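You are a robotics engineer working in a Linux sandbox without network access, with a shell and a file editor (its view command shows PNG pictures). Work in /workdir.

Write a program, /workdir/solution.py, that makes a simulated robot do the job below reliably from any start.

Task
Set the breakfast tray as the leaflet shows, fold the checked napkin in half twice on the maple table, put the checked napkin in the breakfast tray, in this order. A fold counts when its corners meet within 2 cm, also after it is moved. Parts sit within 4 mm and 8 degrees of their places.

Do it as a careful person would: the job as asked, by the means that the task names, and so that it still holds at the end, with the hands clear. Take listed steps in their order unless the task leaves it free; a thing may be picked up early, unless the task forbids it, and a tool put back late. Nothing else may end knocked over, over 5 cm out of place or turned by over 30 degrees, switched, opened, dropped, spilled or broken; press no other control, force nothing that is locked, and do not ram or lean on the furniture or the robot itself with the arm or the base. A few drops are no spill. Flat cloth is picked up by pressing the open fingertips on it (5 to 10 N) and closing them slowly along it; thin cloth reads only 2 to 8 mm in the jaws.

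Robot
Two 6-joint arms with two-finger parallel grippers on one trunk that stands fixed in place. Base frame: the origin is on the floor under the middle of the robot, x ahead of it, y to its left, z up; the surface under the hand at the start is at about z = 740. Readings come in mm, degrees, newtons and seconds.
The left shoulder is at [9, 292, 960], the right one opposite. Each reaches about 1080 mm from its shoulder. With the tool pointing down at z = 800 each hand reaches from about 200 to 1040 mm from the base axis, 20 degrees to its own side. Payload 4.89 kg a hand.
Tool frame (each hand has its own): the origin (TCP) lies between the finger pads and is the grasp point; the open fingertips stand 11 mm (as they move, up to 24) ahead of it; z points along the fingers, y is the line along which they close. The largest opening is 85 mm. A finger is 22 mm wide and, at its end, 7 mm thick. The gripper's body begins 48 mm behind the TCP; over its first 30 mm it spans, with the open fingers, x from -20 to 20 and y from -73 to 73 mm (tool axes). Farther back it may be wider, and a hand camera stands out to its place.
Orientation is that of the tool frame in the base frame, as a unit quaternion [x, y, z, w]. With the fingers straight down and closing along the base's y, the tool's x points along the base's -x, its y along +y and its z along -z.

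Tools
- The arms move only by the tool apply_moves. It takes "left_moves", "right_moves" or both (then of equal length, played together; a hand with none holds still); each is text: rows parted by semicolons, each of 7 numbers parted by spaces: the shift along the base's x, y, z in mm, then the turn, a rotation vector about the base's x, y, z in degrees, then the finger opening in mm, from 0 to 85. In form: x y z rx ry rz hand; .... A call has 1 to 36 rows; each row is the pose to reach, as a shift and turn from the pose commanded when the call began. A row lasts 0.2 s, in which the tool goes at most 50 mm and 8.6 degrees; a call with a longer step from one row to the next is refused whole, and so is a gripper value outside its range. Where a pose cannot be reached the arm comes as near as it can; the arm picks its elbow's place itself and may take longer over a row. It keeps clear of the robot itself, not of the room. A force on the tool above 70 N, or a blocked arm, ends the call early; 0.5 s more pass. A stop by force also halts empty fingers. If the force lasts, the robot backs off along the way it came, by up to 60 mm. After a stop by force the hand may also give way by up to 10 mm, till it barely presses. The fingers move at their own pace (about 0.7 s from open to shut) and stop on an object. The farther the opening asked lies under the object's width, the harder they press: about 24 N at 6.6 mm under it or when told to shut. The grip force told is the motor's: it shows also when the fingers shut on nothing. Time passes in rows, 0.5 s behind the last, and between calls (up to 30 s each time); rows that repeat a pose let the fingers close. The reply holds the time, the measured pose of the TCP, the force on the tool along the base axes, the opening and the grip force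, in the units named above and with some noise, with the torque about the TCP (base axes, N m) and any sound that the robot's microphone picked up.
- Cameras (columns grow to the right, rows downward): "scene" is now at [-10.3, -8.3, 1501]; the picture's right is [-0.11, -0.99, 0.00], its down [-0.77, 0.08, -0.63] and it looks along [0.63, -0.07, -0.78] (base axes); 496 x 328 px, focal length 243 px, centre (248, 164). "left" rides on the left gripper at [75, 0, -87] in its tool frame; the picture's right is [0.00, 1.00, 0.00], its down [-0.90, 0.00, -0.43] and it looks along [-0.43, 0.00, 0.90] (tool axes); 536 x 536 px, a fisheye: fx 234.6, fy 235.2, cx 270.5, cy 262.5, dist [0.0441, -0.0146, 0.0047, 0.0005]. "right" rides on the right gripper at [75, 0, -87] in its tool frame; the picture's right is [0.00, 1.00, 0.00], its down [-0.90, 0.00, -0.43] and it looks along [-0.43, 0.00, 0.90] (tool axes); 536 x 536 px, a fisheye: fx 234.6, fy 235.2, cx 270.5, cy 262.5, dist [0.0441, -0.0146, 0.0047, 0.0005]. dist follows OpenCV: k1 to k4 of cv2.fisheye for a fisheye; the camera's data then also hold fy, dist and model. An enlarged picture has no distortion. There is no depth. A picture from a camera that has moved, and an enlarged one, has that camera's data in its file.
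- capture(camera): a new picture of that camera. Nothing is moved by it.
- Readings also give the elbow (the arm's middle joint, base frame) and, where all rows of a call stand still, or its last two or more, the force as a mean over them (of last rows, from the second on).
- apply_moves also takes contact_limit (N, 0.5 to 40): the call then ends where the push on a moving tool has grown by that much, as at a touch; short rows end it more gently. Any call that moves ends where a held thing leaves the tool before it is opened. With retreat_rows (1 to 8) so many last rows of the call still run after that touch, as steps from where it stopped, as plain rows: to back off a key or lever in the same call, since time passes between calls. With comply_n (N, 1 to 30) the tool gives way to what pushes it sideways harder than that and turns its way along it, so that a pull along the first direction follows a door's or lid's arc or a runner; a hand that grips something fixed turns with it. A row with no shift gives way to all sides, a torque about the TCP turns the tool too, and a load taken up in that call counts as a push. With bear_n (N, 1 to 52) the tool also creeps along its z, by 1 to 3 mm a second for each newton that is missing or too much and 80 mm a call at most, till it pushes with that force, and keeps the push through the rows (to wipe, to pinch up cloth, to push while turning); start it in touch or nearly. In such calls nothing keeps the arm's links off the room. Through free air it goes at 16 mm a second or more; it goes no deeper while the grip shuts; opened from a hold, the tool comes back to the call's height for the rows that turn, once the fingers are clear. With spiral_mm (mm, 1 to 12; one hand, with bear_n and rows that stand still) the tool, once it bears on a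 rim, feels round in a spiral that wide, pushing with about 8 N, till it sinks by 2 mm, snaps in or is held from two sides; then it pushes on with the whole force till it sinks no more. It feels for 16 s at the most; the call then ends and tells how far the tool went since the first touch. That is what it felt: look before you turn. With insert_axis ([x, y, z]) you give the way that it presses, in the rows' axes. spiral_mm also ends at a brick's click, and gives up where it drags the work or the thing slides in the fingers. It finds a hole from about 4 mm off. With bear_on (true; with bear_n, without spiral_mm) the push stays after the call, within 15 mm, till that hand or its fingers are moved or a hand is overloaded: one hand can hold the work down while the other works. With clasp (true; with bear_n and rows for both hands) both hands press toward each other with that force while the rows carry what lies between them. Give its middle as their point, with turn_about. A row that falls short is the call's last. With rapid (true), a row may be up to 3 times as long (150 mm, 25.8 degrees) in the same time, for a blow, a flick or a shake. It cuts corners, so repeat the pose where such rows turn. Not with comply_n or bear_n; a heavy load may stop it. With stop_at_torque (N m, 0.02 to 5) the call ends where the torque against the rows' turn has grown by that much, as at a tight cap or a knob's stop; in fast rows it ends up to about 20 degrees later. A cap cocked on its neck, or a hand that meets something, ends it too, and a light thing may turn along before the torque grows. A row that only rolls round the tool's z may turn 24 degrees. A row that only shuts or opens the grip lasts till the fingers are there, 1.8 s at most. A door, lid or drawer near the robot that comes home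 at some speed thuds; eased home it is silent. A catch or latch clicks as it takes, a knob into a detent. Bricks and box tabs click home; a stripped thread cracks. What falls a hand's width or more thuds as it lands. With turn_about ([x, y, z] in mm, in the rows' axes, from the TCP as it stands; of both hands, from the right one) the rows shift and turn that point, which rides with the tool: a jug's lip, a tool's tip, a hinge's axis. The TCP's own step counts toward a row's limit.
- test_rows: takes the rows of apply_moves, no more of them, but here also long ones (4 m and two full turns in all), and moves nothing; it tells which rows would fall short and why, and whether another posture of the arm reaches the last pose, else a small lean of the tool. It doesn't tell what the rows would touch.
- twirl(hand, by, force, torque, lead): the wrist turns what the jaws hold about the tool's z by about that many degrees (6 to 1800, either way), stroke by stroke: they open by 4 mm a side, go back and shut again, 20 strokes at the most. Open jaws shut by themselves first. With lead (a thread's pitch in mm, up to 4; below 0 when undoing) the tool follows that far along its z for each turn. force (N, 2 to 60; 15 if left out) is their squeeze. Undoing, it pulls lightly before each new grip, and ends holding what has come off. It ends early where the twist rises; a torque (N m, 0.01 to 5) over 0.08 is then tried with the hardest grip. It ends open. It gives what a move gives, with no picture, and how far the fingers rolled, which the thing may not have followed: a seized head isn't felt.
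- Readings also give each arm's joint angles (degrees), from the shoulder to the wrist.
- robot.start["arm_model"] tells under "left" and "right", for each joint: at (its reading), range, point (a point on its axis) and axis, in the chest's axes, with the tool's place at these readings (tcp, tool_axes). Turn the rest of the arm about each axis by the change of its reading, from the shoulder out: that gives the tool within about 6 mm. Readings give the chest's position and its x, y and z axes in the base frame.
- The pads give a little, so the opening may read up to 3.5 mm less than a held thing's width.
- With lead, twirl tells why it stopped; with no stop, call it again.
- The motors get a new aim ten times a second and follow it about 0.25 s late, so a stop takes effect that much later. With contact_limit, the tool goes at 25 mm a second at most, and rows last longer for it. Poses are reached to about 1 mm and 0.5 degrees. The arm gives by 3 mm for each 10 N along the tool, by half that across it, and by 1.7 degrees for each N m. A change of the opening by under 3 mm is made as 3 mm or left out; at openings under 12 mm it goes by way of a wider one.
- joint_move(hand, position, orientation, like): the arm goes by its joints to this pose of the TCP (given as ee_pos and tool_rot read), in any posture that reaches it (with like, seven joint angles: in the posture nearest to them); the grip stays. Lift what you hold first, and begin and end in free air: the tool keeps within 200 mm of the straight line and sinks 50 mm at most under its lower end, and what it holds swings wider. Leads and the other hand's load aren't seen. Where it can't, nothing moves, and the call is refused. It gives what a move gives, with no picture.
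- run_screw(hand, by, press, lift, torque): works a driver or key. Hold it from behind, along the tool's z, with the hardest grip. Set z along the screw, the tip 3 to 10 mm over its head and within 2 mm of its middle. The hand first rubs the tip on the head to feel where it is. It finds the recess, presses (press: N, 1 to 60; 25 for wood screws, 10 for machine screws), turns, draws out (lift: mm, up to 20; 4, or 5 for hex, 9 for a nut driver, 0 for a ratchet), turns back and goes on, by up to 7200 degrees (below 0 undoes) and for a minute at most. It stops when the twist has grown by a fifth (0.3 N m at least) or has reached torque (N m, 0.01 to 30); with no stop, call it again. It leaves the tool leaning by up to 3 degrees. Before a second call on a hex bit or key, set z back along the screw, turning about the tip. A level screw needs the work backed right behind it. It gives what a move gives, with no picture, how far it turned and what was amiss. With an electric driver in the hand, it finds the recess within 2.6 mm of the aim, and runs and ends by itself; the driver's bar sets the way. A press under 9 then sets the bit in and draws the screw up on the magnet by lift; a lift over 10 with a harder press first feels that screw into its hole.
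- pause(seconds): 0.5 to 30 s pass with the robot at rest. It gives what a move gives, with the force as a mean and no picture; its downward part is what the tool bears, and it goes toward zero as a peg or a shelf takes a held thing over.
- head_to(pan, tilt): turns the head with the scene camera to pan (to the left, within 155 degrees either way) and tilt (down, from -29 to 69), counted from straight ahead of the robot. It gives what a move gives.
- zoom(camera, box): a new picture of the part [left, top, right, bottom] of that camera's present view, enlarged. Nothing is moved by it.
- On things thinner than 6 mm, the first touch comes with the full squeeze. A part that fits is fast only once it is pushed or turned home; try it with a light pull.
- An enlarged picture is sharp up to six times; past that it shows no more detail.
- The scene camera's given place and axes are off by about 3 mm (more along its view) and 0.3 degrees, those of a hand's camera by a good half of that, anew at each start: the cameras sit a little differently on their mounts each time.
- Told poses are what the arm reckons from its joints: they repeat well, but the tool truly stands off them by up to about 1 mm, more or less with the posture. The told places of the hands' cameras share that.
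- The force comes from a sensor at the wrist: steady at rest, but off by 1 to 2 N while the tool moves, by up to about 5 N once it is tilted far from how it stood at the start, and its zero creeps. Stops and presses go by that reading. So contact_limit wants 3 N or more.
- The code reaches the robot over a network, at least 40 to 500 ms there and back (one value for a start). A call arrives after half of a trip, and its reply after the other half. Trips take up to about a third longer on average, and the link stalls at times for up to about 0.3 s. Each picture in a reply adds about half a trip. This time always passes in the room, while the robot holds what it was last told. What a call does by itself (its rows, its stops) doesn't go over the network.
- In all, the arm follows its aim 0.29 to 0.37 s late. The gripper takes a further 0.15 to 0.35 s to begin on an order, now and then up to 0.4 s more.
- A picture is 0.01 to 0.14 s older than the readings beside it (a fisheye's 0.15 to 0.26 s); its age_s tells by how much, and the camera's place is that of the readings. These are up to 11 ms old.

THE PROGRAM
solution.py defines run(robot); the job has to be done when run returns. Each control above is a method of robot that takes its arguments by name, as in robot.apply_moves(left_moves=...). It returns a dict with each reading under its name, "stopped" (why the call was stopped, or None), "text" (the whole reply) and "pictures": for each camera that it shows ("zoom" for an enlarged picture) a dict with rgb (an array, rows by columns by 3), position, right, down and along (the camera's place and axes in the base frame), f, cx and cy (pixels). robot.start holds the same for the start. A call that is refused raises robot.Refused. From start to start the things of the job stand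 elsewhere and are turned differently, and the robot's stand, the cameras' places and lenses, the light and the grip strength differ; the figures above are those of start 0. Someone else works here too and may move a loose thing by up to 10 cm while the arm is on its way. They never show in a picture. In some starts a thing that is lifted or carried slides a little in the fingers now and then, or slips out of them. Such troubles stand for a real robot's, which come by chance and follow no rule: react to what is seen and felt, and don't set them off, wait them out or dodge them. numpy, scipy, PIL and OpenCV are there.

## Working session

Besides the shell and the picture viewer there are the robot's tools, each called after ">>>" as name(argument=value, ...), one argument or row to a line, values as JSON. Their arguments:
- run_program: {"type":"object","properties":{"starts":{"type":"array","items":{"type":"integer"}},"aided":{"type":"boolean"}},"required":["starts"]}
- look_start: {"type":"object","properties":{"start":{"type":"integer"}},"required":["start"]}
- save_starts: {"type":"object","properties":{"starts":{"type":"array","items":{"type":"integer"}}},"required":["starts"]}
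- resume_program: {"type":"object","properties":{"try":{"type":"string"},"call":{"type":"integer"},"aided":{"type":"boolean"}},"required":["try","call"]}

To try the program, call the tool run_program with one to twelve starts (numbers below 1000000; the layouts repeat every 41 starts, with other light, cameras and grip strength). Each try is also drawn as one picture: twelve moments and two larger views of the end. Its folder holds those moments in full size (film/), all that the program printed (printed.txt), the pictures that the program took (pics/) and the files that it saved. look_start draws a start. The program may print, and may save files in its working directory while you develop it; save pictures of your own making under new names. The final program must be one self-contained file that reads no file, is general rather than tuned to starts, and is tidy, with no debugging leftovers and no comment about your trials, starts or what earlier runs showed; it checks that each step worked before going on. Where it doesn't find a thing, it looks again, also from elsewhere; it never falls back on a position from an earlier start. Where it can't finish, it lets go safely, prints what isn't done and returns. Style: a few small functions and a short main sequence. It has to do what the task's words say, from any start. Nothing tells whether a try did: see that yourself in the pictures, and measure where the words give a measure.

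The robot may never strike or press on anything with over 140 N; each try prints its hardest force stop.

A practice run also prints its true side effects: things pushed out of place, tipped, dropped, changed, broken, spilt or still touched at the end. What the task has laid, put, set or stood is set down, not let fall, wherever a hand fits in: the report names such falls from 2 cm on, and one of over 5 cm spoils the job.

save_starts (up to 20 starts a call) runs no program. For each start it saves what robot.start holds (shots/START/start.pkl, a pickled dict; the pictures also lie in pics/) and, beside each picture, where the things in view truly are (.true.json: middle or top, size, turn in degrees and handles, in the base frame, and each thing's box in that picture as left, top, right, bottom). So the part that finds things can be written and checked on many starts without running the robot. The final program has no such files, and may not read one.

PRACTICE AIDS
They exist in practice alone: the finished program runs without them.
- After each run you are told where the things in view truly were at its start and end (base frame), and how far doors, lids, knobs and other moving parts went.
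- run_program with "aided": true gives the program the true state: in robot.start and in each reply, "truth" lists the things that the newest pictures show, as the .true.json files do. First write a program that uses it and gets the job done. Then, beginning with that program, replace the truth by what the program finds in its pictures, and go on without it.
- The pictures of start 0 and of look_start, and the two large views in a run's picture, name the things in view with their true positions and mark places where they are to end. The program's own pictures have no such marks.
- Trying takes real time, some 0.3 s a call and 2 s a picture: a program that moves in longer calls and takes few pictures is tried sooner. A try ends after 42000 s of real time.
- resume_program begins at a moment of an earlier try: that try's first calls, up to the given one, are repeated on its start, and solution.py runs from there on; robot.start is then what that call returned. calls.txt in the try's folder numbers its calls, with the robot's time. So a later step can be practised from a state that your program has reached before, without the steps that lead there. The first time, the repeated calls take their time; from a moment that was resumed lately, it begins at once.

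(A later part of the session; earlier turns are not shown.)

```bash
cd /workdir && cat src/d_act.py
```

```text
# ---------------------------------------------------------------- handling the napkin

GAPE = 42.0             # opening at the start of a pinch
REACH = GAPE / 2 + 9    # a pinch is centred this far inside the hem, so both fingertips stand on the cloth
MARGIN = 15.0           # and this far from the corner beside it
SPINE = 8.0             # or this far from a crease, so the fingers take the crease itself
NEAREST = 113.0         # least distance between the two hands
HANG = 300.0            # height from which the napkin hangs free
POISED = 27.0           # height at which a held hem is still clear of the table
JUT = 24.0              # how far the folded napkin stands out over the table's edge to be gripped
SCOOP = 50.0            # the fingers come at it there this far turned to their hand's own side
ASKEW = 14.0            # the napkin lies this far turned the other way, so it droops less
ASIDE = 118.0           # and at least this far from the middle, where the arm has room
LEANING = 445.0         # a hand can lean back toward the trunk from this far ahead
THIN = 4.6              # a pinch of few layers reads less than this
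STACK = 2.6             # four layers, gripped by their faces, read more than this
PRESS = 4.0             # force with which fingertips flatten or slide the cloth


@dataclass
class Hold:
    """Two pinches on one border, in the order that has the cloth on the left.

    Each is a place and the border's direction there. `corners` holds, in the same order,
    the napkin's corner at each pinch, or None.
    """
    places: tuple
    directions: tuple
    corners: tuple
    merit: float

    @property
    def span(self):
        return dist(*self.places)

    @property
    def turn(self):
        """Heading from the border into the cloth."""
        return float(wrap(bearing(self.places[0] - self.places[1]) - 90, 360))

    @property
    def straight(self):
        """Whether it is at two well seen corners with a straight side between them."""
        chord = unit(self.places[1] - self.places[0])
        return (all(self.corners) and max(corner.flaw for corner in self.corners) < ROUGH
                and self.span > SIDE - 80 and min(way @ chord for way in self.directions) > 0.92)

    @property
    def promise(self):
        skew = max(abs(wrap(bearing(way) - self.turn - 90, 180)) for way in self.directions)
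        flaws = sum(corner.flaw for corner in self.corners if corner)
        return self.merit + 100 * self.straight - 0.2 * abs(self.turn) - skew - flaws

    def feasible(self, cloth, bench):
        return all(bench.free(place, perp(along)) and cloth.covers(place + np.outer((-10, 20), perp(along))).all()
                   for place, along in zip(self.places, self.directions))


def grip_place(corner, along, inward):
    """Where a corner is pinched, by its side `along`."""
    return corner.tip + (MARGIN + corner.lack) * along + (REACH + min(corner.lack, 4)) * inward


def side_hold(a, b, merit):
    """The hold at two corners, each by that of its sides which leads toward the other."""
    sides = [max(((c.first, c.second), (c.second, c.first)), key=lambda side: side[0] @ (other.tip - c.tip))
             for c, other in ((a, b), (b, a))]
    return Hold((grip_place(a, *sides[0]), grip_place(b, *sides[1])), (sides[0][0], -sides[1][0]), (a, b), merit)


def side_holds(cloth):
    """Holds at two neighbouring corners, or, on a napkin that lies well open, at both ends of a long hem."""
    found = [side_hold(a, b, 300) for a, b in permutations(cloth.corners, 2)
             if (cloth.yellow_hems(a) - cloth.yellow_hems(b)) % 2 and 160 < dist(a.tip, b.tip) < SIDE + 12
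             and perp(b.tip - a.tip) @ (cloth.centre - a.tip) > 0]
    for hem in cloth.hems if cloth.openness > 0.53 else ():
        a, b = cloth.rough_corner(hem, 1), cloth.rough_corner(hem, -1)
        if hem.length > 80 and SIDE - 75 < dist(a.tip, b.tip) < SIDE + 12:
            found.append(side_hold(a, b, 225 + hem.length / 4))
    return found


def corner_holds(cloth):
    """Holds at a corner, or else at the end of a hem, and at a place of the outline half a side away."""
    ends = [(corner, way, 200 if corner.flaw < WHOLE else 170) for corner in cloth.corners for way in (1, -1)]
    for hem in cloth.hems if cloth.openness > 0.48 else ():
        ends += [(Corner(tip, first, ROUGH), way, dist(tip, cloth.centre) - 100)
                 for tip, first, way in ((hem.start, hem.along, 1), (hem.end, perp(hem.along), -1)) if hem.length > 135]
    ring, found = cloth.outline, []
    tangents = np.roll(ring, -6, 0) - np.roll(ring, 6, 0)
    for corner, way, merit in ends:
        along, inward = (corner.first, corner.second)[::way]
        offsets = (ring - corner.tip) @ (along + 1j * inward)
        angles, place = np.angle(offsets, deg=True), grip_place(corner, along, inward)
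        for k in np.flatnonzero((-10 < angles) & (angles < 30) & (np.abs(np.abs(offsets) - 145) < 25))[::3]:
            border = unit(tangents[k])
            other = ring[k] + REACH * perp(border)
            if way * border @ along > 0.8 and 108 < dist(place, other) < 150:
                found.append(Hold((place, other)[::way], (way * along, border)[::way], (corner, None)[::way],
                                  merit - 2 * abs(angles[k]) - abs(dist(place, other) - 138) / 2))
    return found


def tips(cloth, bench):
    """Places to lift the napkin by with one hand: how promising each is, and the way into the cloth from it."""
    options = [(dist(c.tip, cloth.centre) + 110 - 4 * c.flaw, c.tip + 45 * c.inward, c.inward) for c in cloth.corners]
    ring = cloth.outline
    for tip, before, after in zip(ring[::3], np.roll(ring, 12, 0)[::3], np.roll(ring, -12, 0)[::3]):
        inward = perp(unit(after - before))
        if cloth.covers(tip + 45 * inward):
            options.append((dist(tip, cloth.centre) + ((before + after) - 2 * tip) @ inward - 50, tip + 30 * inward, inward))
    return [(promise, spot, inward) for promise, spot, inward in options
            if bench.free(spot, inward) and dist(spot, ARM_BASE['right']) < 890]


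def look_down(rig, xy, half=230):
    """Look at a square of the table with the right hand's camera."""
    rig.travel(left=pose(PARK['left'], HIGH, 0, 0, 0, 85), right=pose(xy + (50, 0), TABLE + 1.9 * half, 0, 0, 0, 85))
    return see_cloth(rig.tiles('right', xy, half), xy, half)


def fingers_at(xy, height, yaw, tilt=0.0, lean=0.0):
    """The way point that has the tips of nearly shut fingers at a height above the table."""
    return aim(np.array([*xy, TABLE + height]), TOUCH - TABLE, yaw, tilt, lean=lean)


def abreast(middle, span, height, turn=0.0):
    """Way points for two hands that hold a border, cameras outward. They lean apart where the wrists would meet."""
    tilt = max(0.0, NEAREST + 120 * np.sin(np.radians(turn)) ** 2 - span) / 9
    side = heading(turn + 90) * span / 2
    return {'left': fingers_at(middle + side, height, turn - 90, tilt),
            'right': fingers_at(middle - side, height, turn + 90, tilt)}


def together(steps):
    return {hand: [step[hand] for step in steps] for hand in steps[0]}


def raised(ways, height, grip=KEEP):
    return {hand: np.r_[way[:2], way[2] + height, way[3:6], grip] for hand, way in ways.items()}


def stroke(rig, hands, start, end, force):
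    """Let a push on the table build up, then move the fingers at an even pace.

    The slight rocking keeps the rows at their normal length.
    """
    def row(hand, opening, rock):
        way = rig.pose(hand)
        return pose(z=way[2] + finger_length(opening) - finger_length(start), yaw=way[3] + 0.6 * rock, grip=opening)

    openings = [start, start, *np.linspace(start, end, int(abs(end - start) / 5) + 1)]
    rig.move(bear_n=force, **{hand: [row(hand, gap, k % 2 == 0) for k, gap in enumerate(openings)] for hand in hands})


def pinch(rig, ways, clearance, force):
    """Press open fingertips on the cloth and close them."""
    rig.move(**together([raised(ways, 45, GAPE), raised(ways, clearance)]))
    rig.move(contact_limit=4, **raised(ways, -13))
    stroke(rig, ways, GAPE, 0, force)


def unpinch(rig, hands):
    """Undo a pinch: the fingertips press lightly and draw the ridge flat as they open."""
    rig.move(contact_limit=3, **{hand: pose(z=TOUCH - 8) for hand in hands})
    stroke(rig, hands, 0, GAPE, PRESS)
    rig.move(step=30, **{hand: pose(z=TOUCH + 70) for hand in hands})


def put_down(rig, hands, ahead):
    """Set down what the hands trail. The fingers come down pointing ahead, so the hem is not tucked under them."""
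    def ways(hand):
        now = rig.pose(hand)
        xy, lean = (now[:3] + attitude(now).apply([0, 0, TOUCH - TABLE]))[:2], 30 * np.sign(ahead @ heading(now[3] + 90))
        return [fingers_at(xy, height, now[3], now[4], slant) for height, slant in ((POISED, lean), (10, lean), (10, 0))]

    if hands:
        rig.insist(step=20, **{hand: ways(hand) for hand in hands})
        unpinch(rig, hands)


def let_go(rig, hands):
    rig.move(**{hand: pose(grip=GAPE) for hand in hands})
    rig.move(step=30, **{hand: pose(z=TOUCH + 110) for hand in hands})


def holding(rig):
    return [hand for hand in HANDS if rig.grip[hand] < 1 and rig.width(hand) > 0.8]


def grasp(rig, ways, forces=(7, 10)):
    """Pinch, and again more firmly, till every hand feels cloth."""
    missed = ways
    for force in forces:
        pinch(rig, missed, 9, force)
        missed = {hand: way for hand, way in missed.items() if hand not in holding(rig)}
        if not missed:
            return True
        unpinch(rig, missed)
    return False


def trail_out(rig, lane, hand, side):
    """Trail the napkin along the table from the place that one hand holds; it starts on the given side."""
    other = HANDS[hand == 'left']
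    start, end = (lane + (130, y * side) for y in (210, -210))
    rig.insist(**{hand: pose(z=TOUCH + 300), other: [pose(z=HIGH, grip=85), pose(PARK[other], HIGH, 0, 0, 0)]})
    rig.insist(**{hand: [fingers_at(start, 350, 0), pose(), fingers_at(end, POISED + 8, 0)]})
    put_down(rig, [hand], end - start)


def lift_by_tip(rig, lane, options):
    """Trail the napkin out with the right hand, by the best of some places where the fingers get few layers."""
    if not options:
        raise Trouble('the napkin lies where the fingers cannot get at it')
    for spare in (1, 0):
        _, spot, inward = max(options, key=lambda option: option[0])
        options = [option for option in options if dist(option[1], spot) > 70]
        yaw = easy_yaw('right', spot, bearing(inward) - 90)
        ways = {'right': fingers_at(spot, 0, yaw)}
        rig.travel(**raised(ways, 150, GAPE))
        pinch(rig, ways, 24, 7)
        if holding(rig) and (rig.width('right') < THIN or not spare or not options):
            return trail_out(rig, lane, 'right', np.sign(inward @ heading(yaw + 90)))
        let_go(rig, ['right'])
        if not options:
            break


def approach(rig, hold):
    """How both hands can stand over a hold, turned its way or the opposite way, and the way points to it."""
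    middle = np.mean(hold.places, 0)
    for turn, order in ((hold.turn, (0, 1)), (wrap(hold.turn + 180, 360), (1, 0))):
        ways = abreast(middle, hold.span, 0, turn)
        for hand, k in zip(HANDS, order):
            ways[hand][3] += wrap(bearing(hold.directions[k]) - ways[hand][3], 180)
        steps = [abreast(middle, 340, 220), abreast(middle, 290, 190, turn), raised(ways, 110, GAPE), ways]
        if abs(turn) < 105 and rig.reaches(**together(steps)):
            return turn, steps
    return None


def lay_sideways(rig, lane, hold, turn):
    """Trail the napkin along the front edge with the held corner in front, so that a whole side comes to lie there.

    Tells where the napkin should be now.
    """
    side = 1 if hold.corners[0] else -1
    final = 85 * side * (1 if turn == hold.turn else -1)
    middle, depth = np.mean(hold.places, 0), lane[0] + 60 + hold.span / 2
    start, end = (np.array([depth, side * y - 40 * np.sign(final)]) for y in (190, -190))
    rig.insist(**together([abreast(middle, hold.span, 250, turn)]
                          + [abreast(middle + k * (start - middle), hold.span, 335, turn + k * (0.8 * final - turn))
                             for k in (0, 0.2, 0.4, 0.6, 0.8, 1, 1, 1)]))
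    rig.insist(step=30, **abreast(end, hold.span, POISED, final))
    put_down(rig, holding(rig), end - start)
    return end + (55, side * 125)


def hoist(rig, lane, hold, turn):
    """Lift the napkin by a side till it hangs and draw the hands apart till the side is taut; tells their distance."""
    start, end = np.mean(hold.places, 0), lane + (80, 0)
    taut = SIDE - sum(abs((place - corner.tip) @ way) for place, way, corner in zip(hold.places, hold.directions, hold.corners))
    span = taut if taut < hold.span + 10 else hold.span
    rig.insist(**together([abreast(start + k * (end - start), hold.span + k * (span - hold.span),
                                   130 + k * (HANG - 130), turn * (1 - k)) for k in np.linspace(0, 1, 5)]))
    if span < taut and len(holding(rig)) == 2:
        if rig.move(step=2.5, contact_limit=4, **abreast(end, taut, HANG)):
            return dist(rig.position('left'), rig.position('right')) - 6
    return taut


def draw_on(rig, lane, stance, depth):
    """Draw the lower half of the hanging napkin onto the table over the front edge, which smooths it."""
    rig.insist(**together([stance(lane + (-10, 0), HANG), stance(lane + (-10, 0), 185)]))
    rig.insist(step=28, **together([stance(lane + (x, 0), z) for x, z in ((140, 185), (210, 105), (depth, 105))]))


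def lay_down(rig, lane, stance):
    """Leave the held border on the napkin, well behind the one that lies in front."""
    rig.insist(step=30, **together([stance(lane + (x, 0), z) for x, z in ((230, 100), (205, 55), (168, POISED))]))
    put_down(rig, HANDS, heading(180))


def trailing_corners(rig, middle, length, flaw):
    """The two corners that lie on the table near a place while the opposite border is held; the left one first."""
    tips = []
    for hand, first_side in (('left', heading(-90)), ('right', heading(0))):
        guess = middle + (0, SIGN[hand] * length / 2)
        cloth = see_cloth([rig.zoom(hand, guess, 90)], guess, 90)
        corner = cloth and cloth.outer_corner(guess, first_side)
        if not corner or corner.flaw > flaw:
            return None
        tips.append(np.array([cloth.vertex(corner)[0], corner.tip[1]]))
    return tips if abs(dist(*tips) - length) < flaw + 2 else None


def lay_out(rig, lane, stance, length, depth, flaws, lag=np.inf):
    """Draw the hanging napkin onto the table, and anew while its lower corners do not lie true; tells where they lie.

    Corners that end more than `lag` behind their place, or behind one another, betray a hem that is folded in.
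    """
    middle = lane + (depth - 170, 0)
    for attempt, flaw in enumerate(flaws):
        if attempt:
            rig.insist(**together([stance(lane + (x, 0), HANG) for x in (depth - 90, 40)]))
        draw_on(rig, lane, stance, depth)
        if len(holding(rig)) < 2:
            break
        tips = trailing_corners(rig, middle, length, flaw)
        if tips and max(tips[0][0], tips[1][0]) - min(tips[0][0], tips[1][0], middle[0] - 2) < lag:
            return tips
    return None


def fold_over(rig, stance, tips, height):
    """Bring the held corners over two lying ones and down to a height."""
    middle, turn = np.mean(tips, 0), bearing(tips[0] - tips[1]) - 90
    rig.insist(step=20, **together([stance(middle + x * heading(turn), z, turn)
                                    for x, z in ((120, 95), (60, 55), (REACH - 2, POISED), (REACH - 2, height))]))


def slip_out(rig, hand, outward):
    """Let go of a corner that is held by its faces: the finger on top opens, the other is drawn out from under it."""
    way = rig.pose(hand)
    across = attitude(way).apply([0, 1, 0])
    opened = way[:3] - 7 * across * np.sign(across[:2] @ outward)
    rig.move(**{hand: pose(opened[:2], opened[2], grip=14)})
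    rig.move(step=10, **{hand: [pose(opened[:2] + d * outward, opened[2] + z) for d, z in ((0, 0), (18, 3), (30, 22))]})
    rig.move(**{hand: pose(z=way[2] + 100, lean=0)})


def neat(cloth, length, width, slack, least=0):
    """The corners of the napkin if it lies as a rectangle of that size."""
    if cloth is None:
        return None
    corners, stray = cloth.box()
    sides = sorted(dist(corners[k].tip, corners[k + 1].tip) for k in range(2))
    return corners if max(abs(sides[1] - length), abs(sides[0] - width), stray) < slack and sides[0] > least else None


def slide(rig, spot, yaw, goal, turned):
    """Press two fingertips on the folded napkin and slide it, to the front first, where nothing is in the way."""
    ways = {'right': fingers_at(spot, 0, yaw)}
    rig.travel(**raised(ways, 90, 80))
    rig.move(**raised(ways, 4))
    rig.move(contact_limit=3, **raised(ways, -20))
    bend = (min(spot[0], goal[0] + 40), spot[1])
    rig.move(step=12, bear_n=PRESS, right=[pose(spot), pose(bend), pose(goal, yaw=turned)])
    rig.move(step=30, right=pose(z=TOUCH + 60))


def push_to_edge(rig, hand, edge, corners, jut):
    """Slide the folded napkin till the near corner that a hand is to take juts out.

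    Tells where that corner and the one behind it are, and where along x the edge runs.
    """
    side, skew, width, measured = SIGN[hand], -ASKEW * SIGN[hand], None, False
    for _ in range(5):
        inward = max((corner.first for corner in corners), key=lambda way: way[0])
        tips = np.array([corner.tip for corner in corners])
        far, width = tips[np.argmax(tips @ (inward - side * perp(inward)))], width or np.ptp(tips @ inward)
        tip = far - width * inward
        if measured and abs(edge - tip[0] - jut) < 4 and side * tip[1] > ASIDE - 10:
            return tip, far, edge
        goal, ahead = np.array([edge - jut, side * ASIDE]), heading(skew)
        slide(rig, tip + 75 * inward + side * 70 * perp(inward), bearing(inward),
              goal + 75 * ahead + side * 70 * perp(ahead), skew)
        length = np.ptp(tips @ perp(inward))
        cloth = look_down(rig, goal + 70 * ahead + side * length / 2 * perp(ahead), 60 + length / 2)
        corners = neat(cloth, length, width - 3, 14)
        if not corners:
            break
        edge, measured = see_edge(cloth, edge), True
    return None


def under(hand, xy, height, lean, opening):
    """The way point of a leaning hand that has its lower fingertip at a place."""
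    side = SIGN[hand]
    way = pose(xy, TABLE + height, side * (SCOOP - 90), 0, side * lean, opening)
    way[:3] -= attitude(way).apply([0, -side * opening / 2, finger_length(opening)])
    return way


def take_corner(rig, hand, tip, edge, least):
    """Grip a jutting corner by its faces; tells where the fingertips are, if what they hold is thick enough."""
    ahead, spot = heading(SIGN[hand] * SCOOP), np.array([edge - 11.5, tip[1] + SIGN[hand] * 19])
    for lean in (55, 50, 45, 40):
        steps = [under(hand, spot, 110, 0, 75)] + [under(hand, spot - back * ahead, z, lean, 75)
                                                   for back, z in ((20, 50), (42, 10), (42, -30), (14, -34))]
        if rig.reaches(**{hand: steps}):
            break
    rig.travel(**{hand: steps[:2]})
    rig.move(step=25, **{hand: steps[2:]})
    for _ in range(3):
        rise = [under(hand, spot - (out, 0), z, lean, opening)
                for out, z, opening in [(0, -30, 72), *np.linspace((0, -18, 56), (3, 2, 33), 4)]]
        if not rig.move(contact_limit=4, **{hand: rise}):
            break
        spot = spot - (4, 0)
    spot = spot - (3, 0)
    rig.move(**{hand: [under(hand, spot, 2, lean, opening) for opening in (22, 11, 0)]})
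    if rig.width(hand) > least:
        return spot
    rig.move(**{hand: under(hand, spot, 0, lean, 30)})
    rig.move(step=25, **{hand: [under(hand, spot - 45 * ahead, 0, lean, 30), under(hand, spot, 110, 0, 30)]})
    return None


def lay_in_tray(rig, tray):
    """Trail the hanging napkin across the tray's floor, away from the block and the same face up as it lay.

    The hand leans back at the end as far as the arm allows, so the corner is not bent.
    """
    length, floor = SIDE / 2 ** 0.5 - 24, FLOOR - TABLE
    ahead = outward(tray.middle)
    turns = [wrap(tray.yaw + a - ahead + 120, 360) - 120 for a in (45, 135)]
    for lean, turn in product((40, 25, 0), sorted(turns, key=abs)):
        back, yaw = heading(ahead + turn), ahead + turn + 90 - ASKEW
        ways = [fingers_at(tray.middle + (share * length - 72) * back, floor + height, yaw, lean=-lean * slant)
                for share, height, slant in ((1.1, HANG, 0), (1.1, length + 15, 0), (0.3, 0.25 * length, 0.8), (0, 9, 1))]
        if rig.reaches(right=ways):
            break
    rig.insist(step=30, right=[*ways[:2], pose(), pose()])
    rig.insist(step=20, right=ways[2:])
    slip_out(rig, 'right', heading(yaw + 90))
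```

```bash
cd /workdir && cat src/e_napkin.py src/c_see.py
```

```text
# ---------------------------------------------------------------- the napkin's steps

def find_napkin(rig, xy, half):
    """The whole napkin in one view; it is looked for at a place first, then all over the table."""
    for _ in range(4):
        cloth = look_down(rig, xy, half)
        if cloth and np.abs(cloth.outline - xy).max() < half - 6:
            return cloth
        cloth = cloth or see_cloth(survey(rig), MIDDLE, 700, scale=2.0)
        if cloth:
            xy, half = (cloth.outline.min(0) + cloth.outline.max(0)) / 2, 250
    raise Trouble('the napkin is not to be seen')


def take(rig, steps):
    """Pinch the napkin with both hands and lift it a little; tells whether both hold it."""
    rig.travel(**together(steps[:-1]))
    if grasp(rig, steps[-1]):
        rig.move(**raised(steps[-1], 130))
    if len(holding(rig)) < 2:
        rig.insist(**raised(steps[-1], 20))
        let_go(rig, HANDS)
    return len(holding(rig)) == 2


def swing(rig, lane, hold, turn, slack):
    """Lay the napkin out from the side that is held, folded in half if it hangs true; tells whether it was folded."""
    span = hoist(rig, lane, hold, turn)

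    def stance(middle, height, turn=0.0):
        return abreast(middle, span, height, turn)

    if len(holding(rig)) == 1:
        hand, = holding(rig)
        trail_out(rig, lane, hand, SIGN[hand] * (1 if turn == hold.turn else -1))
        return False
    if not hold.straight or turn != hold.turn or span < SIDE - 55 or max(c.flaw for c in hold.corners) > 8.5 + slack:
        draw_on(rig, lane, stance, 230)
    elif tips := lay_out(rig, lane, stance, SIDE, 210, (9 + slack, 11 + slack), 16 + 2 * slack):
        fold_over(rig, stance, [tip + 2 * corner.lack * np.array([-1, SIGN[hand]])
                                for hand, tip, corner in zip(HANDS, tips, hold.corners)], POISED)
        put_down(rig, HANDS, heading(180))
        return True
    lay_down(rig, lane, stance)
    return False


class Spreader:
    """Opens the napkin bit by bit till it can be folded, and changes its ways when they lead nowhere."""

    def __init__(self, rig, bench):
        self.rig, self.bench, self.dice, self.history = rig, bench, np.random.default_rng(0), []

    @property
    def slack(self):
        """How much less it asks of a fold by now."""
        return min(len(self.history) / 6, 6)

    def tired_of(self, step, times):
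        return self.history[-times:] == [step] * times

    def trail(self, cloth):
        chance = 40 + 70 * self.history[-4:].count('trail')
        options = [(promise + self.dice.uniform(0, chance), *rest) for promise, *rest in tips(cloth, self.bench)]
        self.history.append('trail')
        lift_by_tip(self.rig, self.bench.lane, options)

    def choose(self, cloth):
        """The most promising hold that both hands can reach, and how they get to it."""
        options = []
        if self.bench.tray.depth(cloth.centre) < 0 and cloth.openness > 0.3 and not self.tired_of('miss', 3):
            if cloth.openness > 0.45 and not self.tired_of('swing', 4):    # a swing leaves a crease at the back, not a hem
                options += [hold for hold in side_holds(cloth) if abs(hold.turn) < 105 or not self.tired_of('swing', 1)]
            options += [] if self.tired_of('lay', 4) else corner_holds(cloth)
        options = [hold for hold in options if hold.feasible(cloth, self.bench)]
        chance = 150 if self.tired_of('miss', 1) else 10
        options.sort(key=lambda hold: -hold.promise - self.dice.uniform(0, chance))
        while options:
            hold = options[0]
            if way_in := approach(self.rig, hold):
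                return hold, *way_in
            options = [other for other in options if dist(other.places, hold.places) > 40]
        return None

    def step(self, cloth):
        """Handle the napkin once; tells whether that folded it, and where it should be now."""
        rig, lane, choice = self.rig, self.bench.lane, self.choose(cloth)
        if choice is None:
            self.trail(cloth)
            return False, lane + (130, 0)
        hold, turn, steps = choice
        if not take(rig, steps):
            self.history.append('miss')
            return False, cloth.centre
        if not all(hold.corners):
            self.history.append('lay')
            return False, lay_sideways(rig, lane, hold, turn)
        self.history.append('swing')
        return swing(rig, lane, hold, turn, self.slack), lane + (130, 0)


def clear_heap(rig, bench, spreader, pictures):
    """Trail the crumpled napkin to the front of the table, where it is out of the way of the parts."""
    heap = see_cloth(pictures, MIDDLE, 700, scale=2.0)
    view = heap.centre if heap else MIDDLE, 150
    for _ in range(5):
        cloth = find_napkin(rig, *view)
        if cloth.centre[0] < bench.front[0] + 200:
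            bench.front[0] = see_edge(cloth, bench.front[0])
            return
        spreader.trail(cloth)
        view = bench.lane + (130, 0), 250
    raise Trouble('the napkin cannot be drawn out')


def draw_aside(rig, edge, corners):
    """Slide the once folded napkin along the front edge to where the left hand can take its right end."""
    centre = np.mean([corner.tip for corner in corners], 0)
    shift = np.array([min(0.0, edge + 125 - centre[0]), ASIDE + SIDE / 2 - centre[1]])
    along = max((corner.first for corner in corners), key=lambda way: way[1])
    if shift[1] < 30:
        return corners
    slide(rig, centre + 90 * along, bearing(along) - 90, centre + shift + (0, 90), 0)
    return neat(look_down(rig, centre + shift, 190), SIDE, HALF, 15)


def take_end(rig, tip, far, edge):
    """Take the end of the once folded napkin: the open corners by their faces, the crease in a pinch.

    Tells the places of the two grips, if both hold.
    """
    rig.travel(right=pose((edge + 200, -200), TOUCH + HANG, 90))
    near = take_corner(rig, 'left', tip, edge, 0.8)
    if near is None:
        return None
    inward = unit(far - tip)
    crease, yaw = far - SPINE * inward + REACH * perp(inward), bearing(inward) + 180
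    ways = {'right': fingers_at(crease, 0, yaw)}
    rig.travel(right=[fingers_at(crease + (60, 0), 220, yaw), raised(ways, 110, GAPE)['right']])
    if grasp(rig, ways, (7, 10, 10)):
        return near, crease
    slip_out(rig, 'left', -heading(SCOOP))
    return None


def fold_again(rig, bench, corners):
    """Make the second fold, in the gap between the trays; tells whether it was made, and where the napkin should be."""
    corners = draw_aside(rig, bench.front[0], corners)
    jutting = corners and push_to_edge(rig, 'left', bench.front[0], corners, JUT)
    grips = jutting and take_end(rig, *jutting)
    if not grips:
        return False, np.array([bench.front[0] + 90, ASIDE + SIDE / 2])
    tip, far, edge = jutting
    inward, width = unit(far - tip), dist(far, tip)
    margin, reach = (grips[0] - tip) @ inward, (grips[0] - tip) @ perp(inward)

    def stance(middle, height, turn=0.0):
        side, aloft = heading(turn + 90), np.clip((height - 25) / 75, 0, 1)
        left = middle + (width / 2 - margin) * side + (reach + 4 - REACH + 14 * aloft) * heading(turn)
        return {'left': fingers_at(left, height + 1 + (42 - reach) * aloft, turn - 90, 25, 45 * (1 - aloft)),
                'right': fingers_at(middle - (width / 2 - SPINE) * side, height, turn + 90,
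                                    12 * abs(np.sin(np.radians(turn))))}

    lane, depth = np.array([edge, bench.front[1] - 25]), max(225, LEANING + 160 - edge)
    start, end, turn = np.mean(grips, 0) + (50, 20), lane + (80, 0), bearing(inward) + 90
    rig.insist(step=30, **together([stance(start + k * (end - start), 130 + k * (HANG - 130), turn * (1 - k))
                                    for k in np.linspace(0, 1, 5)]))
    corner, crease = (lay_out(rig, lane, stance, width, depth, (16, 19, 22))
                      or [lane + (depth - 178, y) for y in (width / 2, -width / 2)])
    across = unit(corner - crease)
    goal = corner + (6, 0) - 3 * across
    fold_over(rig, stance, [goal, goal - width * across], 10)
    unpinch(rig, ['right'])
    slip_out(rig, 'left', -heading(rig.pose('left')[3] + 90))
    return True, lane + (depth - 105, 0)


def stow(rig, bench, corners, attempt):
    """Carry the twice folded napkin to the tray by its open corner; tells where the napkin should be now."""
    centre = np.mean([corner.tip for corner in corners], 0)
    if bench.tray.depth(centre) > 0:
        slide(rig, centre, outward(centre), bench.tray.middle, outward(centre))
        return bench.tray.middle
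    jutting = push_to_edge(rig, 'right', bench.front[0], corners, JUT + 3 + 5 * min(attempt, 2))
    spot = take_corner(rig, 'right', jutting[0], jutting[2], STACK if attempt < 3 else 0.8) if jutting else None
    if spot is None:
        return np.array([bench.front[0] + 70, -ASIDE - SIDE / 4])
    ahead = heading(-SCOOP)
    rig.insist(step=25, right=[under('right', spot + 25 * ahead, 70, 35, 0),
                               fingers_at(spot + 110 * ahead, 200, 90 - SCOOP), pose(z=TOUCH + HANG)])
    lay_in_tray(rig, bench.tray)
    return bench.tray.middle


def in_tray(rig, bench, corners):
    find_tray_again(rig, bench)
    return min(bench.tray.depth(corner.tip) for corner in corners) > 0


def fold_and_stow(rig, bench, spreader, progress):
    """Go on from whatever state the napkin is seen in, till it lies in the tray, folded twice."""
    place, attempt = bench.lane + (130, 0), 0
    for _ in range(36):
        folds = progress.folds
        cloth = find_napkin(rig, place, (250, 210, 150)[folds])
        least = HALF - 7 - spreader.slack / 2 if (folds, attempt) == (1, 0) else 0    # narrower means a hem is tucked in
        corners = folds and attempt < 6 and neat(cloth, SIDE / folds + folds, HALF, 13, least)
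        if not corners:
            progress.folds = 0
            progress.folds, place = spreader.step(cloth)
        elif folds == 1:
            folded, place = fold_again(rig, bench, corners)
            progress.folds += folded
        elif in_tray(rig, bench, corners):
            return
        else:
            place = stow(rig, bench, corners, attempt)
        attempt = attempt + 1 if corners and progress.folds == folds else 0
    raise Trouble('the napkin does not yield to the hands')


# ---------------------------------------------------------------- seeing the napkin

SIDE = 293.0    # length of the napkin's side
HALF = 142.5    # its width when folded; the crease takes up a little
CHECK = 33.5    # period of its pattern
BORDER = 4.4    # a hem runs this far outside the middle of a stripe
WHOLE = 7.5     # the tip of a corner that lies flat is nearer than this to the outline
ROUGH = 20.0    # the same measure for a corner that is only guessed at
ACROSS = np.linspace(2, 2 + CHECK, 16, endpoint=False)


@dataclass
class Corner:
    """A square corner; the cloth lies between its side `first` and the side left of that.

    `flaw` is how much of its tip is missing, as when it is curled.
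    """
    tip: np.ndarray
    first: np.ndarray
    flaw: float = 0.0

    @property
    def second(self):
        return perp(self.first)

    @property
    def inward(self):
        return unit(self.first + self.second)

    @property
    def lack(self):
        """How far its tip has drawn back along either side."""
        return 0.7 * max(0.0, self.flaw - 5)


@dataclass
class Hem:
    """A straight piece of the napkin's own border, with the cloth on its left."""
    start: np.ndarray
    end: np.ndarray
    quality: float

    @property
    def along(self):
        return unit(self.end - self.start)

    @property
    def length(self):
        return dist(self.start, self.end)


def cloth_mask(top):
    """Where the napkin is. Its colours lie on one curve from white to yellow; wood is redder."""
    lit = top.seen & (top.light > -1.3)
    tint = np.clip(top.yellow, -0.3, 0.7)
    excess = top.red - np.polyval((-0.23, 0.36, -0.055), tint)
    dots = morph(lit & (top.yellow > 0.26) & (excess < 0.07), cv2.MORPH_OPEN, 2 / top.scale)
    dots &= largest(away(dots) * top.scale < 24, dots)
    if dots.sum() * top.scale ** 2 < 400:
        return None
    gap = away(dots) * top.scale
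    core = morph(dots, cv2.MORPH_CLOSE, 20 / top.scale) & lit
    knots = np.percentile(top.glare[core], (0, 60, 85, 94, 98, 99.7))
    terms = np.dstack([tint, *(np.interp(top.glare, knots, hat) for hat in np.eye(len(knots)))])
    excess -= terms @ np.linalg.lstsq(terms[core], excess[core], rcond=None)[0]
    shade = top.light - blur(top.light * dots, 14 / top.scale) / (blur(dots, 14 / top.scale) + 1e-12)
    features = np.dstack([70 + 900 * excess, 120 + 150 * np.minimum(top.yellow, -0.22), 120 + 25 * np.clip(shade, -3, 0.2)])
    labels = np.where((gap > 32) | ~top.seen, cv2.GC_BGD, cv2.GC_PR_BGD).astype(np.uint8)
    labels[core | (lit & (gap < 24) & (features[..., 0] < 88) & (shade > -0.3))] = cv2.GC_PR_FGD
    labels[morph(dots, cv2.MORPH_ERODE, 2 / top.scale) | morph(core, cv2.MORPH_ERODE, 10 / top.scale)] = cv2.GC_FGD
    box = ndimage.find_objects((gap < 48).astype(int))[0]
    part = np.ascontiguousarray(labels[box])
    cv2.setRNGSeed(0)
    cv2.grabCut(np.ascontiguousarray(features[box].clip(0, 255).astype(np.uint8)), part, None,
                np.zeros((1, 65)), np.zeros((1, 65)), 2, cv2.GC_INIT_WITH_MASK)
    labels[box] = part
    return ndimage.binary_fill_holes(largest(morph(labels & 1, cv2.MORPH_OPEN, 2 / top.scale)))


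def straight_runs(outline, tolerance=4.0, least=45):
    count, ring, runs, last = len(outline), np.vstack([outline, outline]), [], 0
    for first in range(count):
        last, grew = max(last, first + 2), False
        while last + 1 < first + count:
            chord = ring[first:last + 2] - ring[first]
            if np.abs(chord @ perp(chord[-1])).max() >= tolerance * np.linalg.norm(chord[-1]):
                break
            last, grew = last + 1, True
        if grew and dist(ring[last], ring[first]) >= least:
            runs.append(ring[first:last + 1])
    return runs


def hem_offset(wave):
    """How far a hem lies from the line at which the phase of the stripes was taken."""
    return wrap(np.angle(wave) * CHECK / (2 * np.pi) - BORDER, CHECK / 2)


class Cloth:
    """The napkin in a top view: its outline, hems and corners."""

    def __init__(self, top, mask):
        self.top, self.mask = top, mask.astype(np.float32)
        self.pattern = np.clip(1 - np.exp(-top.yellow - 0.24), 0, 0.62)
        self.pattern /= np.percentile(self.pattern[mask], 90)
        self.centre = top.world(np.argwhere(mask).mean(0))
        self.openness = mask.sum() * (top.scale / SIDE) ** 2
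        self.outline = self.trace(mask)
        self.hems = self.find_hems()
        self.corners = self.find_corners()

    def trace(self, mask, spacing=3.0):
        contour = max(cv2.findContours(mask.astype(np.uint8), cv2.RETR_EXTERNAL, cv2.CHAIN_APPROX_NONE)[0], key=len)
        ring = self.top.world(ndimage.gaussian_filter1d(contour[:, 0, ::-1].astype(float), 2, axis=0, mode='wrap'))
        if cv2.contourArea(ring.astype(np.float32), oriented=True) < 0:
            ring = ring[::-1]
        ring = np.vstack([ring, ring[:1]])
        run = np.r_[0, np.cumsum(np.linalg.norm(np.diff(ring, axis=0), axis=1))]
        return np.stack([np.interp(np.arange(0, run[-1], spacing), run, c) for c in ring.T], 1)

    def covers(self, xy):
        return self.top.at(self.mask, xy) > 0.5

    def gap(self, xy):
        return np.linalg.norm(self.outline - xy, axis=1).min()

    def weave(self, origin, along, lengths, depths=ACROSS):
        """Complex amplitudes of the stripes that run along a strip and of those that cross it."""
        strip = self.top.at(self.pattern, origin + lengths[:, None, None] * along + depths[None, :, None] * perp(along))
        strip = (strip - strip.mean()) / 0.16
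        return (np.mean(strip * np.exp(2j * np.pi * depths / CHECK)[None, :]),
                np.mean(strip * np.exp(2j * np.pi * lengths / CHECK)[:, None]))

    def hem_along(self, run):
        """The hem that a straight run of the outline follows; None where it is a mere fold."""
        middle = run[2:-2].mean(0)
        along = np.linalg.svd(run[2:-2] - middle, full_matrices=False)[2][0]
        along *= np.sign(along @ (run[-1] - run[0]))
        lengths = np.arange((run[0] - middle) @ along, (run[-1] - middle) @ along, 2.0)
        waves = {turn: self.weave(middle, heading(bearing(along) + turn), lengths)[0] for turn in range(-10, 11)}
        turn = max(waves, key=lambda t: abs(waves[t]))
        wave = waves[turn]
        if abs(wave) < 0.55 or abs(hem_offset(wave)) > 4 or abs(np.radians(turn)) * np.ptp(lengths) > 9:
            return None
        along = heading(bearing(along) + turn)
        line = middle + perp(along) * hem_offset(wave) + np.arange(lengths[0] - 25, lengths[-1] + 25)[:, None] * along
        line = line[largest(self.covers(line + 7 * perp(along)) & ~self.covers(line - 9 * perp(along)))]
        return Hem(line[0], line[-1], abs(wave)) if len(line) > 40 else None

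    def corner_at(self, guess, first_side):
        """The napkin's own corner near a place, if the cloth lies flat there, left of `first_side`."""
        sides = [heading(bearing(first_side) + turn) for turn in range(-12, 13, 2)]
        x = max(sides, key=lambda side: np.abs(self.weave(guess, side, ACROSS)).sum())
        y, waves = perp(x), np.array(self.weave(guess, x, ACROSS))
        if np.abs(waves).min() < 0.55 or np.abs(hem_offset(waves)).max() > 5.5:
            return None
        corner = guess + y * hem_offset(waves[0]) + x * hem_offset(waves[1])
        out = np.arange(10, 45, 3.0)[:, None]
        inside, outside = (self.covers(corner + np.vstack([out * x + d * y, out * y + d * x])).mean() for d in (6, -6))
        return Corner(corner, x, self.gap(corner)) if inside > 0.9 and outside < 0.1 else None

    def find_corners(self):
        """The napkin's own corners: those seen as such, and those where two hems would meet."""
        found = [self.corner_at(*end) for hem in self.hems for end in ((hem.start, hem.along), (hem.end, perp(hem.along)))]
        for before, after in permutations(self.hems, 2):
            if perp(before.along) @ after.along > 0.95:
                tip = before.end + before.along * np.linalg.solve(np.c_[before.along, after.along], after.start - before.end)[0]
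                if max(dist(tip, before.end), dist(tip, after.start)) < 50:
                    found.append(Corner(tip, after.along, max(WHOLE, self.gap(tip))))
        kept = []
        for corner in filter(None, found):
            if all(dist(corner.tip, known.tip) > 20 for known in kept):
                kept.append(corner)
        return kept

    def yellow_hems(self, corner):
        """How many of a corner's hems run along a yellow stripe; that differs by one between neighbouring corners."""
        offsets = np.angle(self.weave(corner.tip, corner.first, ACROSS)) * CHECK / (2 * np.pi) - BORDER
        return int(np.sum(np.abs(wrap(offsets, CHECK)) < CHECK / 4))

    def rough_corner(self, hem, way):
        """Where the cloth ends along a hem's line, behind its start (1) or past its end (-1), taken as a corner."""
        along, inward = way * hem.along, perp(hem.along)
        known = [corner for corner in self.corners if dist(corner.tip, (hem.start, hem.end)[way < 0]) < 50]
        if known:
            return known[0]
        steps = np.mgrid[-220:30:3, -12:36:3].reshape(2, -1).T
        tips = (hem.start, hem.end)[way < 0] + steps @ np.array([along, inward])
        room = self.covers(tips[:, None] + np.array([(4, 28), (14, 4), (34, 4), (14, 52)]) @ np.array([along, inward])).all(1)
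        return Corner(tips[np.argmin(np.where(room, steps @ (1, 1.3), np.inf))], along if way > 0 else inward, ROUGH)

    def outer_corner(self, guess, first_side):
        """The square corner of the outline near a place, whether hems or folds make it."""
        ring, outward = self.outline, -unit(first_side + perp(first_side))
        near = np.linalg.norm(ring - guess, axis=1) < 70
        if not near.any():
            return None
        ring = np.roll(ring, -np.argmax(np.where(near, ring @ outward, -np.inf)), 0)
        ahead, behind = ring[4:22], ring[-21:-3]

        def misfit(x):
            offsets = np.r_[ahead @ perp(x) - np.median(ahead @ perp(x)), behind @ x - np.median(behind @ x)]
            return np.abs(offsets).mean()

        x = min((heading(bearing(first_side) + turn) for turn in range(-25, 26)), key=misfit)
        tip = x * np.median(behind @ x) + perp(x) * np.median(ahead @ perp(x))
        return Corner(tip, x, self.gap(tip)) if misfit(x) < 4 else None

    def vertex(self, corner):
        """The outline's own tip at a corner; a raised hem, which shifts the corner's sides, does not mislead it."""
        spread = np.linalg.norm(self.outline - corner.tip, axis=1)
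        return self.outline[np.argmin(self.outline @ corner.inward + 10 * np.maximum(spread - 40, 0))] - 2.5 * corner.inward

    def box(self):
        """The corners of the rectangle that fits the outline best, and how far most of the outline strays from it."""
        ring, tangents = self.outline, np.roll(self.outline, -3, 0) - np.roll(self.outline, 3, 0)
        tangents = tangents @ (1, 1j)
        yaw = np.degrees(np.angle(np.sum(tangents ** 4))) / 4
        sides = [heading(yaw + 90 * k) for k in range(4)]
        lines = [np.median(ring[np.abs(np.angle(tangents / (side @ (1, 1j)))) < np.pi / 4] @ perp(side)) for side in sides]
        depth = np.min([ring @ perp(side) - line for side, line in zip(sides, lines)], 0)
        return ([Corner(perp(sides[k]) * lines[k] + perp(sides[k - 1]) * lines[k - 1], sides[k]) for k in range(4)],
                np.percentile(np.abs(depth), 92))

    def find_hems(self):
        found, kept = filter(None, map(self.hem_along, straight_runs(self.outline))), []
        for hem in sorted(found, key=lambda h: -h.length * min(h.quality, 0.9)):
            middle = (hem.start + hem.end) / 2
            if not any(k.along @ hem.along > 0.9 and 0 < (middle - k.start) @ k.along < k.length for k in kept):
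                kept.append(hem)
        return kept


def see_edge(cloth, guess):
    """Where along x the table's front edge runs, from the step in brightness and colour beside the napkin."""
    top = cloth.top
    band = np.abs(top.origin[0] + np.arange(len(top.light)) * top.scale - guess) < 22
    bare = ~morph(cloth.mask, cv2.MORPH_DILATE, 12)[band].any(0) & top.seen[band].all(0)
    if not band.any() or bare.sum() * top.scale < 40:
        return guess
    step = sum(np.abs(np.median(np.gradient(image[:, bare], axis=0), axis=1)) for image in (top.light, top.red, top.yellow))
    return top.world((np.argmax(blur(step[:, None], 1)[:, 0] * band), 0))[0]


def see_cloth(pictures, centre, half, z=TABLE + 2, scale=1.0):
    top = Top(pictures, centre, half, z, scale)
    mask = cloth_mask(top)
    return Cloth(top, mask) if mask is not None and mask.sum() * scale ** 2 > 1500 else None
```

```bash
cd /workdir && cat dev/kin.py && cat dev/fake.py | head -120 && cat dev/dry.py
```

```text
import numpy as np
from scipy.spatial.transform import Rotation as Rot
class Arm:
    def __init__(s,m,chest):
        k=[0,1,3,4,5,6]
        s.q0=np.radians(np.array(m['at'])[k]); s.lim=np.radians(np.array(m['range'])[k])
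        s.pt=np.array(m['point'])[k]+chest; s.ax=np.array(m['axis'])[k]; s.ax/=np.linalg.norm(s.ax,axis=1)[:,None]
        s.tcp=np.array(m['tcp'])+chest; s.R0=Rot.from_matrix(np.array(m['tool_axes']).T).as_matrix()
    def fk(s,q):
        R=np.eye(3);t=np.zeros(3);P=[];A=[]
        for i in range(6):
            P.append(R@s.pt[i]+t);A.append(R@s.ax[i])
            Q=Rot.from_rotvec(s.ax[i]*(q[i]-s.q0[i])).as_matrix()
            t=t+R@(s.pt[i]-Q@s.pt[i]);R=R@Q
        return R@s.tcp+t,R@s.R0,np.array(P),np.array(A)
    def ik(s,p,R,q):
        q=q.copy()
        for it in range(60):
            p1,R1,P,A=s.fk(q)
            e=np.r_[p-p1,300*Rot.from_matrix(R@R1.T).as_rotvec()]
            if np.linalg.norm(e)<0.3: return q,True
            J=np.r_[np.cross(A,p1-P).T,300*A.T]
            d=np.linalg.solve(J.T@J+100*np.eye(6),J.T@e)
            q+=d*min(1,0.4/np.abs(d).max())
        return q,False
def tool(yaw,tilt=0):
    return Rot.from_euler('ZY',[yaw,180-tilt],degrees=True).as_matrix()
"""kinematic stand-in to catch typos: python dev/fake.py START"""
import sys,pickle,json,os,numpy as np,importlib.util,tempfile
from scipy.spatial.transform import Rotation as Rot
sys.path.insert(0,'/workdir/dev'); from kin import Arm
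class Fake:
    class Refused(Exception): pass
    def __init__(s,n):
        s.start=pickle.load(open(f'/workdir/shots/{n}/start.pkl','rb')); s.r=dict(s.start); s.r["stopped"]=None; s.r["right_ft_force"]=[0,0,0]
        s.start['truth']=json.load(open(f'/workdir/shots/{n}/pics/000_scene.true.json'))['things']
        s.arm={h:Arm(s.start['arm_model'][h],np.array([0,0,960.])) for h in ('left','right')}; s.q={h:s.arm[h].q0.copy() for h in s.arm}
        s.mount={h:(np.array(s.r[h+'_ee_pos']),Rot.from_quat(s.r[h+'_tool_rot'])) for h in s.arm}; s.scene=None
    def apply_moves(s,**k):
        r=dict(s.r)
        for h in s.arm:
            if h+'_moves' not in k: continue
            T=np.array([[float(v) for v in row.split()] for row in k[h+'_moves'].split(';')]); assert len(T)<=36
            p0,R0=np.array(r[h+'_ee_pos']),Rot.from_quat(r[h+'_tool_rot']); p,R=p0,R0; m=3 if k.get('rapid') else 1
            for t in T:
                p1,R1=p0+t[:3],Rot.from_rotvec(t[3:6],degrees=True)*R0
                assert np.linalg.norm(p1-p)<=50*m and np.degrees((R1*R.inv()).magnitude())<=8.6*m and 0<=t[6]<=85,(t,k); p,R=p1,R1
                q,ok=s.arm[h].ik(p,R.as_matrix(),s.q[h])
                if ok: s.q[h]=q
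                if not ok or (q<s.arm[h].lim[:,0]).any() or (q>s.arm[h].lim[:,1]).any(): print('UNREACHABLE',h,p.round(),ok,np.degrees(q).round())
            if 'contact_limit' in k and p[0]>340: p[2]=max(p[2],765)
            r[h+'_ee_pos'],r[h+'_tool_rot'],r[h+'_gripper_width']=list(p),list(R.as_quat()),t[6]+4
        r['time_s']=round(r['time_s']+len(T)*.2+.7,1); s.r=r; return r
    def pause(s,seconds): return s.r
    def head_to(s,**k): return s.r
    def test_rows(s,**k): return dict(text='')
    def pic(s,camera):
        p=dict(s.start['pictures'][camera])
        if s.scene and camera!='scene': p=s.scene(s,camera)
        elif camera!='scene': p=dict(s.start['pictures']['scene'])
        return p
    def capture(s,camera): return dict(s.r,pictures={camera:s.start['pictures'][camera]})
    def zoom(s,camera,box):
        assert box[0]<box[2] and box[1]<box[3],box
        return dict(s.r,pictures={'zoom':s.pic(camera)})
def square(centre,yaw,size=(293,293),edge=332):
    """a drawn top view of a flat napkin"""
    n=1600; a=(np.arange(n)-n/2); X=700-a[:,None]+0*a; Y=-100-a[None,:]+0*a[:,None]; c,s_=np.cos(np.radians(yaw)),np.sin(np.radians(yaw))
    u=(X-centre[0])*c+(Y-centre[1])*s_+size[0]/2; v=-(X-centre[0])*s_+(Y-centre[1])*c+size[1]/2
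    k=((np.cos((u-4.4)*2*np.pi/33.5)>0)*1+(np.cos((v-4.4)*2*np.pi/33.5)>0))/2
    col=np.array([185,170,150.])*(1-k[...,None])+np.array([175,125,45.])*k[...,None]
    im=np.where(((u>0)&(u<size[0])&(v>0)&(v<size[1]))[...,None],col,np.array([180,142,100.]))+np.random.randn(n,n,3)*2
    return dict(rgb=im.clip(0,255).astype(np.uint8),position=np.array([700,-100,100742.]),right=np.array([0,-1.,0]),down=np.array([-1.,0,0]),along=np.array([0,0,-1.]),f=1e5,cx=n/2,cy=n/2)
if __name__=='__main__':
    spec=importlib.util.spec_from_file_location('sol','/workdir/solution.py'); m=importlib.util.module_from_spec(spec); spec.loader.exec_module(m)
    os.chdir(tempfile.mkdtemp()); f=Fake(int(sys.argv[1])); tb=[t for t in f.start['truth'] if t['name']=='maple table'][0]['top']
    N=[t for t in f.start['truth'] if 'napkin' in t['name']][0]; e=tb[0]-390; y=max(tb[1]+45,-60); flat=square((e+190,y),0); strip=square((e+120,y),0,(146,293)); strip2=square((e+190,y),0,(293,146)); quad=square((e+120,y),3,(146,146)); heap=square(N['centre'],30,(120,120))
    def scene(s,c):
        t=open('log.txt').read() if os.path.exists('log.txt') else ''; n=t.count('FOLD'); xy=np.array(s.r['right_ee_pos'][:2])
        if 'trail' in t: m.TRUTH['checked napkin']=dict(m.TRUTH['checked napkin'],centre=[e+130,y,741])
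        if n>=2: return quad if t.count('check')<2 else square((e-10+73-34,-230),0,(146,146)) if xy[0]<600 else square(xy-(50,0),20,(146,146))
        if n==1: return strip2 if 'check' in t else strip
        return heap if xy[0]>680 else flat
    f.scene=scene
    N['own_corners']=[[e+45,y-70,741]]*4
    m.see_edge=lambda top,g: g; m.Spy.keep=lambda s,r,k=m.Spy.keep: m.TRUTH or k(s,r); m.run(f)
    print(open('log.txt').read()[:3000])
"""dry run of the single napkin steps on a kinematic stand-in, with drawn views"""
import sys,os,tempfile,importlib.util,numpy as np
sys.path.insert(0,'/workdir/dev'); from fake import *
spec=importlib.util.spec_from_file_location('sol','/workdir/solution.py'); m=importlib.util.module_from_spec(spec); spec.loader.exec_module(m)
os.chdir(tempfile.mkdtemp()); f=Fake(int(sys.argv[1])); rig=m.Rig(m.Spy(f)); bench=m.true_bench(); e=bench.front[0]; y=bench.lane[1]
m.TRUTH['checked napkin']['own_corners']=[[e+45,y-70,741]]*4; m.Spy.keep=lambda s,r: None; m.see_edge=lambda c,g: g
cur=[None]; f.scene=lambda s,c: cur[0]; sp=m.Spreader(rig,bench)
def see(p,xy,half=250): cur[0]=p; return m.look_down(rig,np.array(xy,float),half)
print('side'); print(sp.step(see(square((e+190,y),0),(e+130,y))),sp.history)
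for yaw in (20,50,-30):
    print('corner'); sp.history=['swing']*4; print(sp.step(see(square((e+170,y),yaw,(200,234)),(e+130,y))),sp.history)
print('trail'); sp.history=['miss']*3; print(sp.step(see(square((e+170,y),yaw,(200,234)),(e+130,y))),sp.history)
lane2=np.array([e,-m.ASIDE-m.SIDE/4]); c=see(square((e+120,265),0,(146,293)),(e+130,265)); C=m.neat(c,293,146,11)
m.push_to_edge=lambda rig,hand,edge,corners,jut: (np.array([e-24,m.SIGN[hand]*118.]),np.array([e-24,m.SIGN[hand]*118.])+146*m.heading(-14*m.SIGN[hand]),e)
cur[0]=square((e+250,bench.front[1]-25),0,(293,146)); print('fold2',m.fold_again(rig,bench,C))
cur[0]=square(bench.tray.middle,20,(146,146)); print('stow',m.stow(rig,bench,C,3))
print(open('log.txt').read()[:2500])
```

```bash
cd /workdir && ls runs | tail -15; ls runs/031_start70; grep -n "" runs/031_start70/calls.txt | sed -n 1,5p; cat dev/rebuild.py | head -60
```

```text
030_start32
030_start34
030_start35
031_start40
031_start41
031_start46
031_start48
031_start51
031_start61
031_start70
031_start74
031_start77
031_start78
031_start79
031_start80
calls.txt
film
film.png
pics
printed.txt
solution.py
1:1 2.4 s apply_moves
2:2 3.8 s head_to
3:3 4.1 s capture
4:4 4.6 s zoom
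5:5 5.2 s zoom
import os; os.environ['OMP_NUM_THREADS']=os.environ['OPENBLAS_NUM_THREADS']='1'
import sys; sys.path.insert(0,'dev')
from util import *; import clean as S; from clean import *
from multiprocessing import Pool
def groups(d):
    T=shots(d); out=[]; ks=sorted(T); i=0
    while i<len(ks):
        n=ks[i]; run=[n]
        while n+len(run) in T: run.append(n+len(run))
        i+=len(run); P=json.load(open(T[n][3][:-4]+'.json'))
        if T[n][1]=='apply_moves' and P['position'][2]<1400: out.append((d,n,T[n][2],[T[k][3] for k in run]))
    return out
def draw(c,top):
    im=np.ascontiguousarray(top.rgb[::-1,::-1].clip(0,255).astype(np.uint8)); N=len(im); px=lambda xy:tuple(int(v) for v in (N-1-(np.array(xy)-top.origin)/top.scale)[::-1])
    if c:
        cv2.polylines(im,[np.array([px(p) for p in c.outline])],True,(0,0,255),1)
        for h in c.hems: cv2.line(im,px(h.start),px(h.end),(0,200,0),2)
        for k in c.corners: cv2.circle(im,px(k.tip),7,(255,0,255) if k.flaw<WHOLE else (0,255,255),2)
    return im
def job(g):
    d,n,t,files=g; P=[load(f) for f in files]
    if len(P)==4:
        cam=P[0]['position']; xy=cam[:2]+(25,0); half=round((cam[2]-827)/1.9/10)*10; top=Top(P,xy,half); m=cloth_mask(top); c=Cloth(top,m) if m is not None and m.sum()>1500 else None
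        return dict(d=d,n=n,t=t,kind='look',xy=xy,half=half,cloth=c,im=draw(c,top))
    return dict(d=d,n=n,t=t,kind='half',files=files)
if __name__=='__main__':
    os.makedirs('cache',exist_ok=True)
    for s in sys.argv[2:]:
        d=f'runs/{sys.argv[1]}_start{s}'
        with Pool(2) as p: R=p.map(job,groups(d))
        pickle.dump(R,open(f'cache/r{sys.argv[1]}_{s}.pkl','wb')); print(s,' '.join(f"{r['n']}:{r['kind'][0]}{r.get('half',len(r.get('files',[])))}" for r in R))
```

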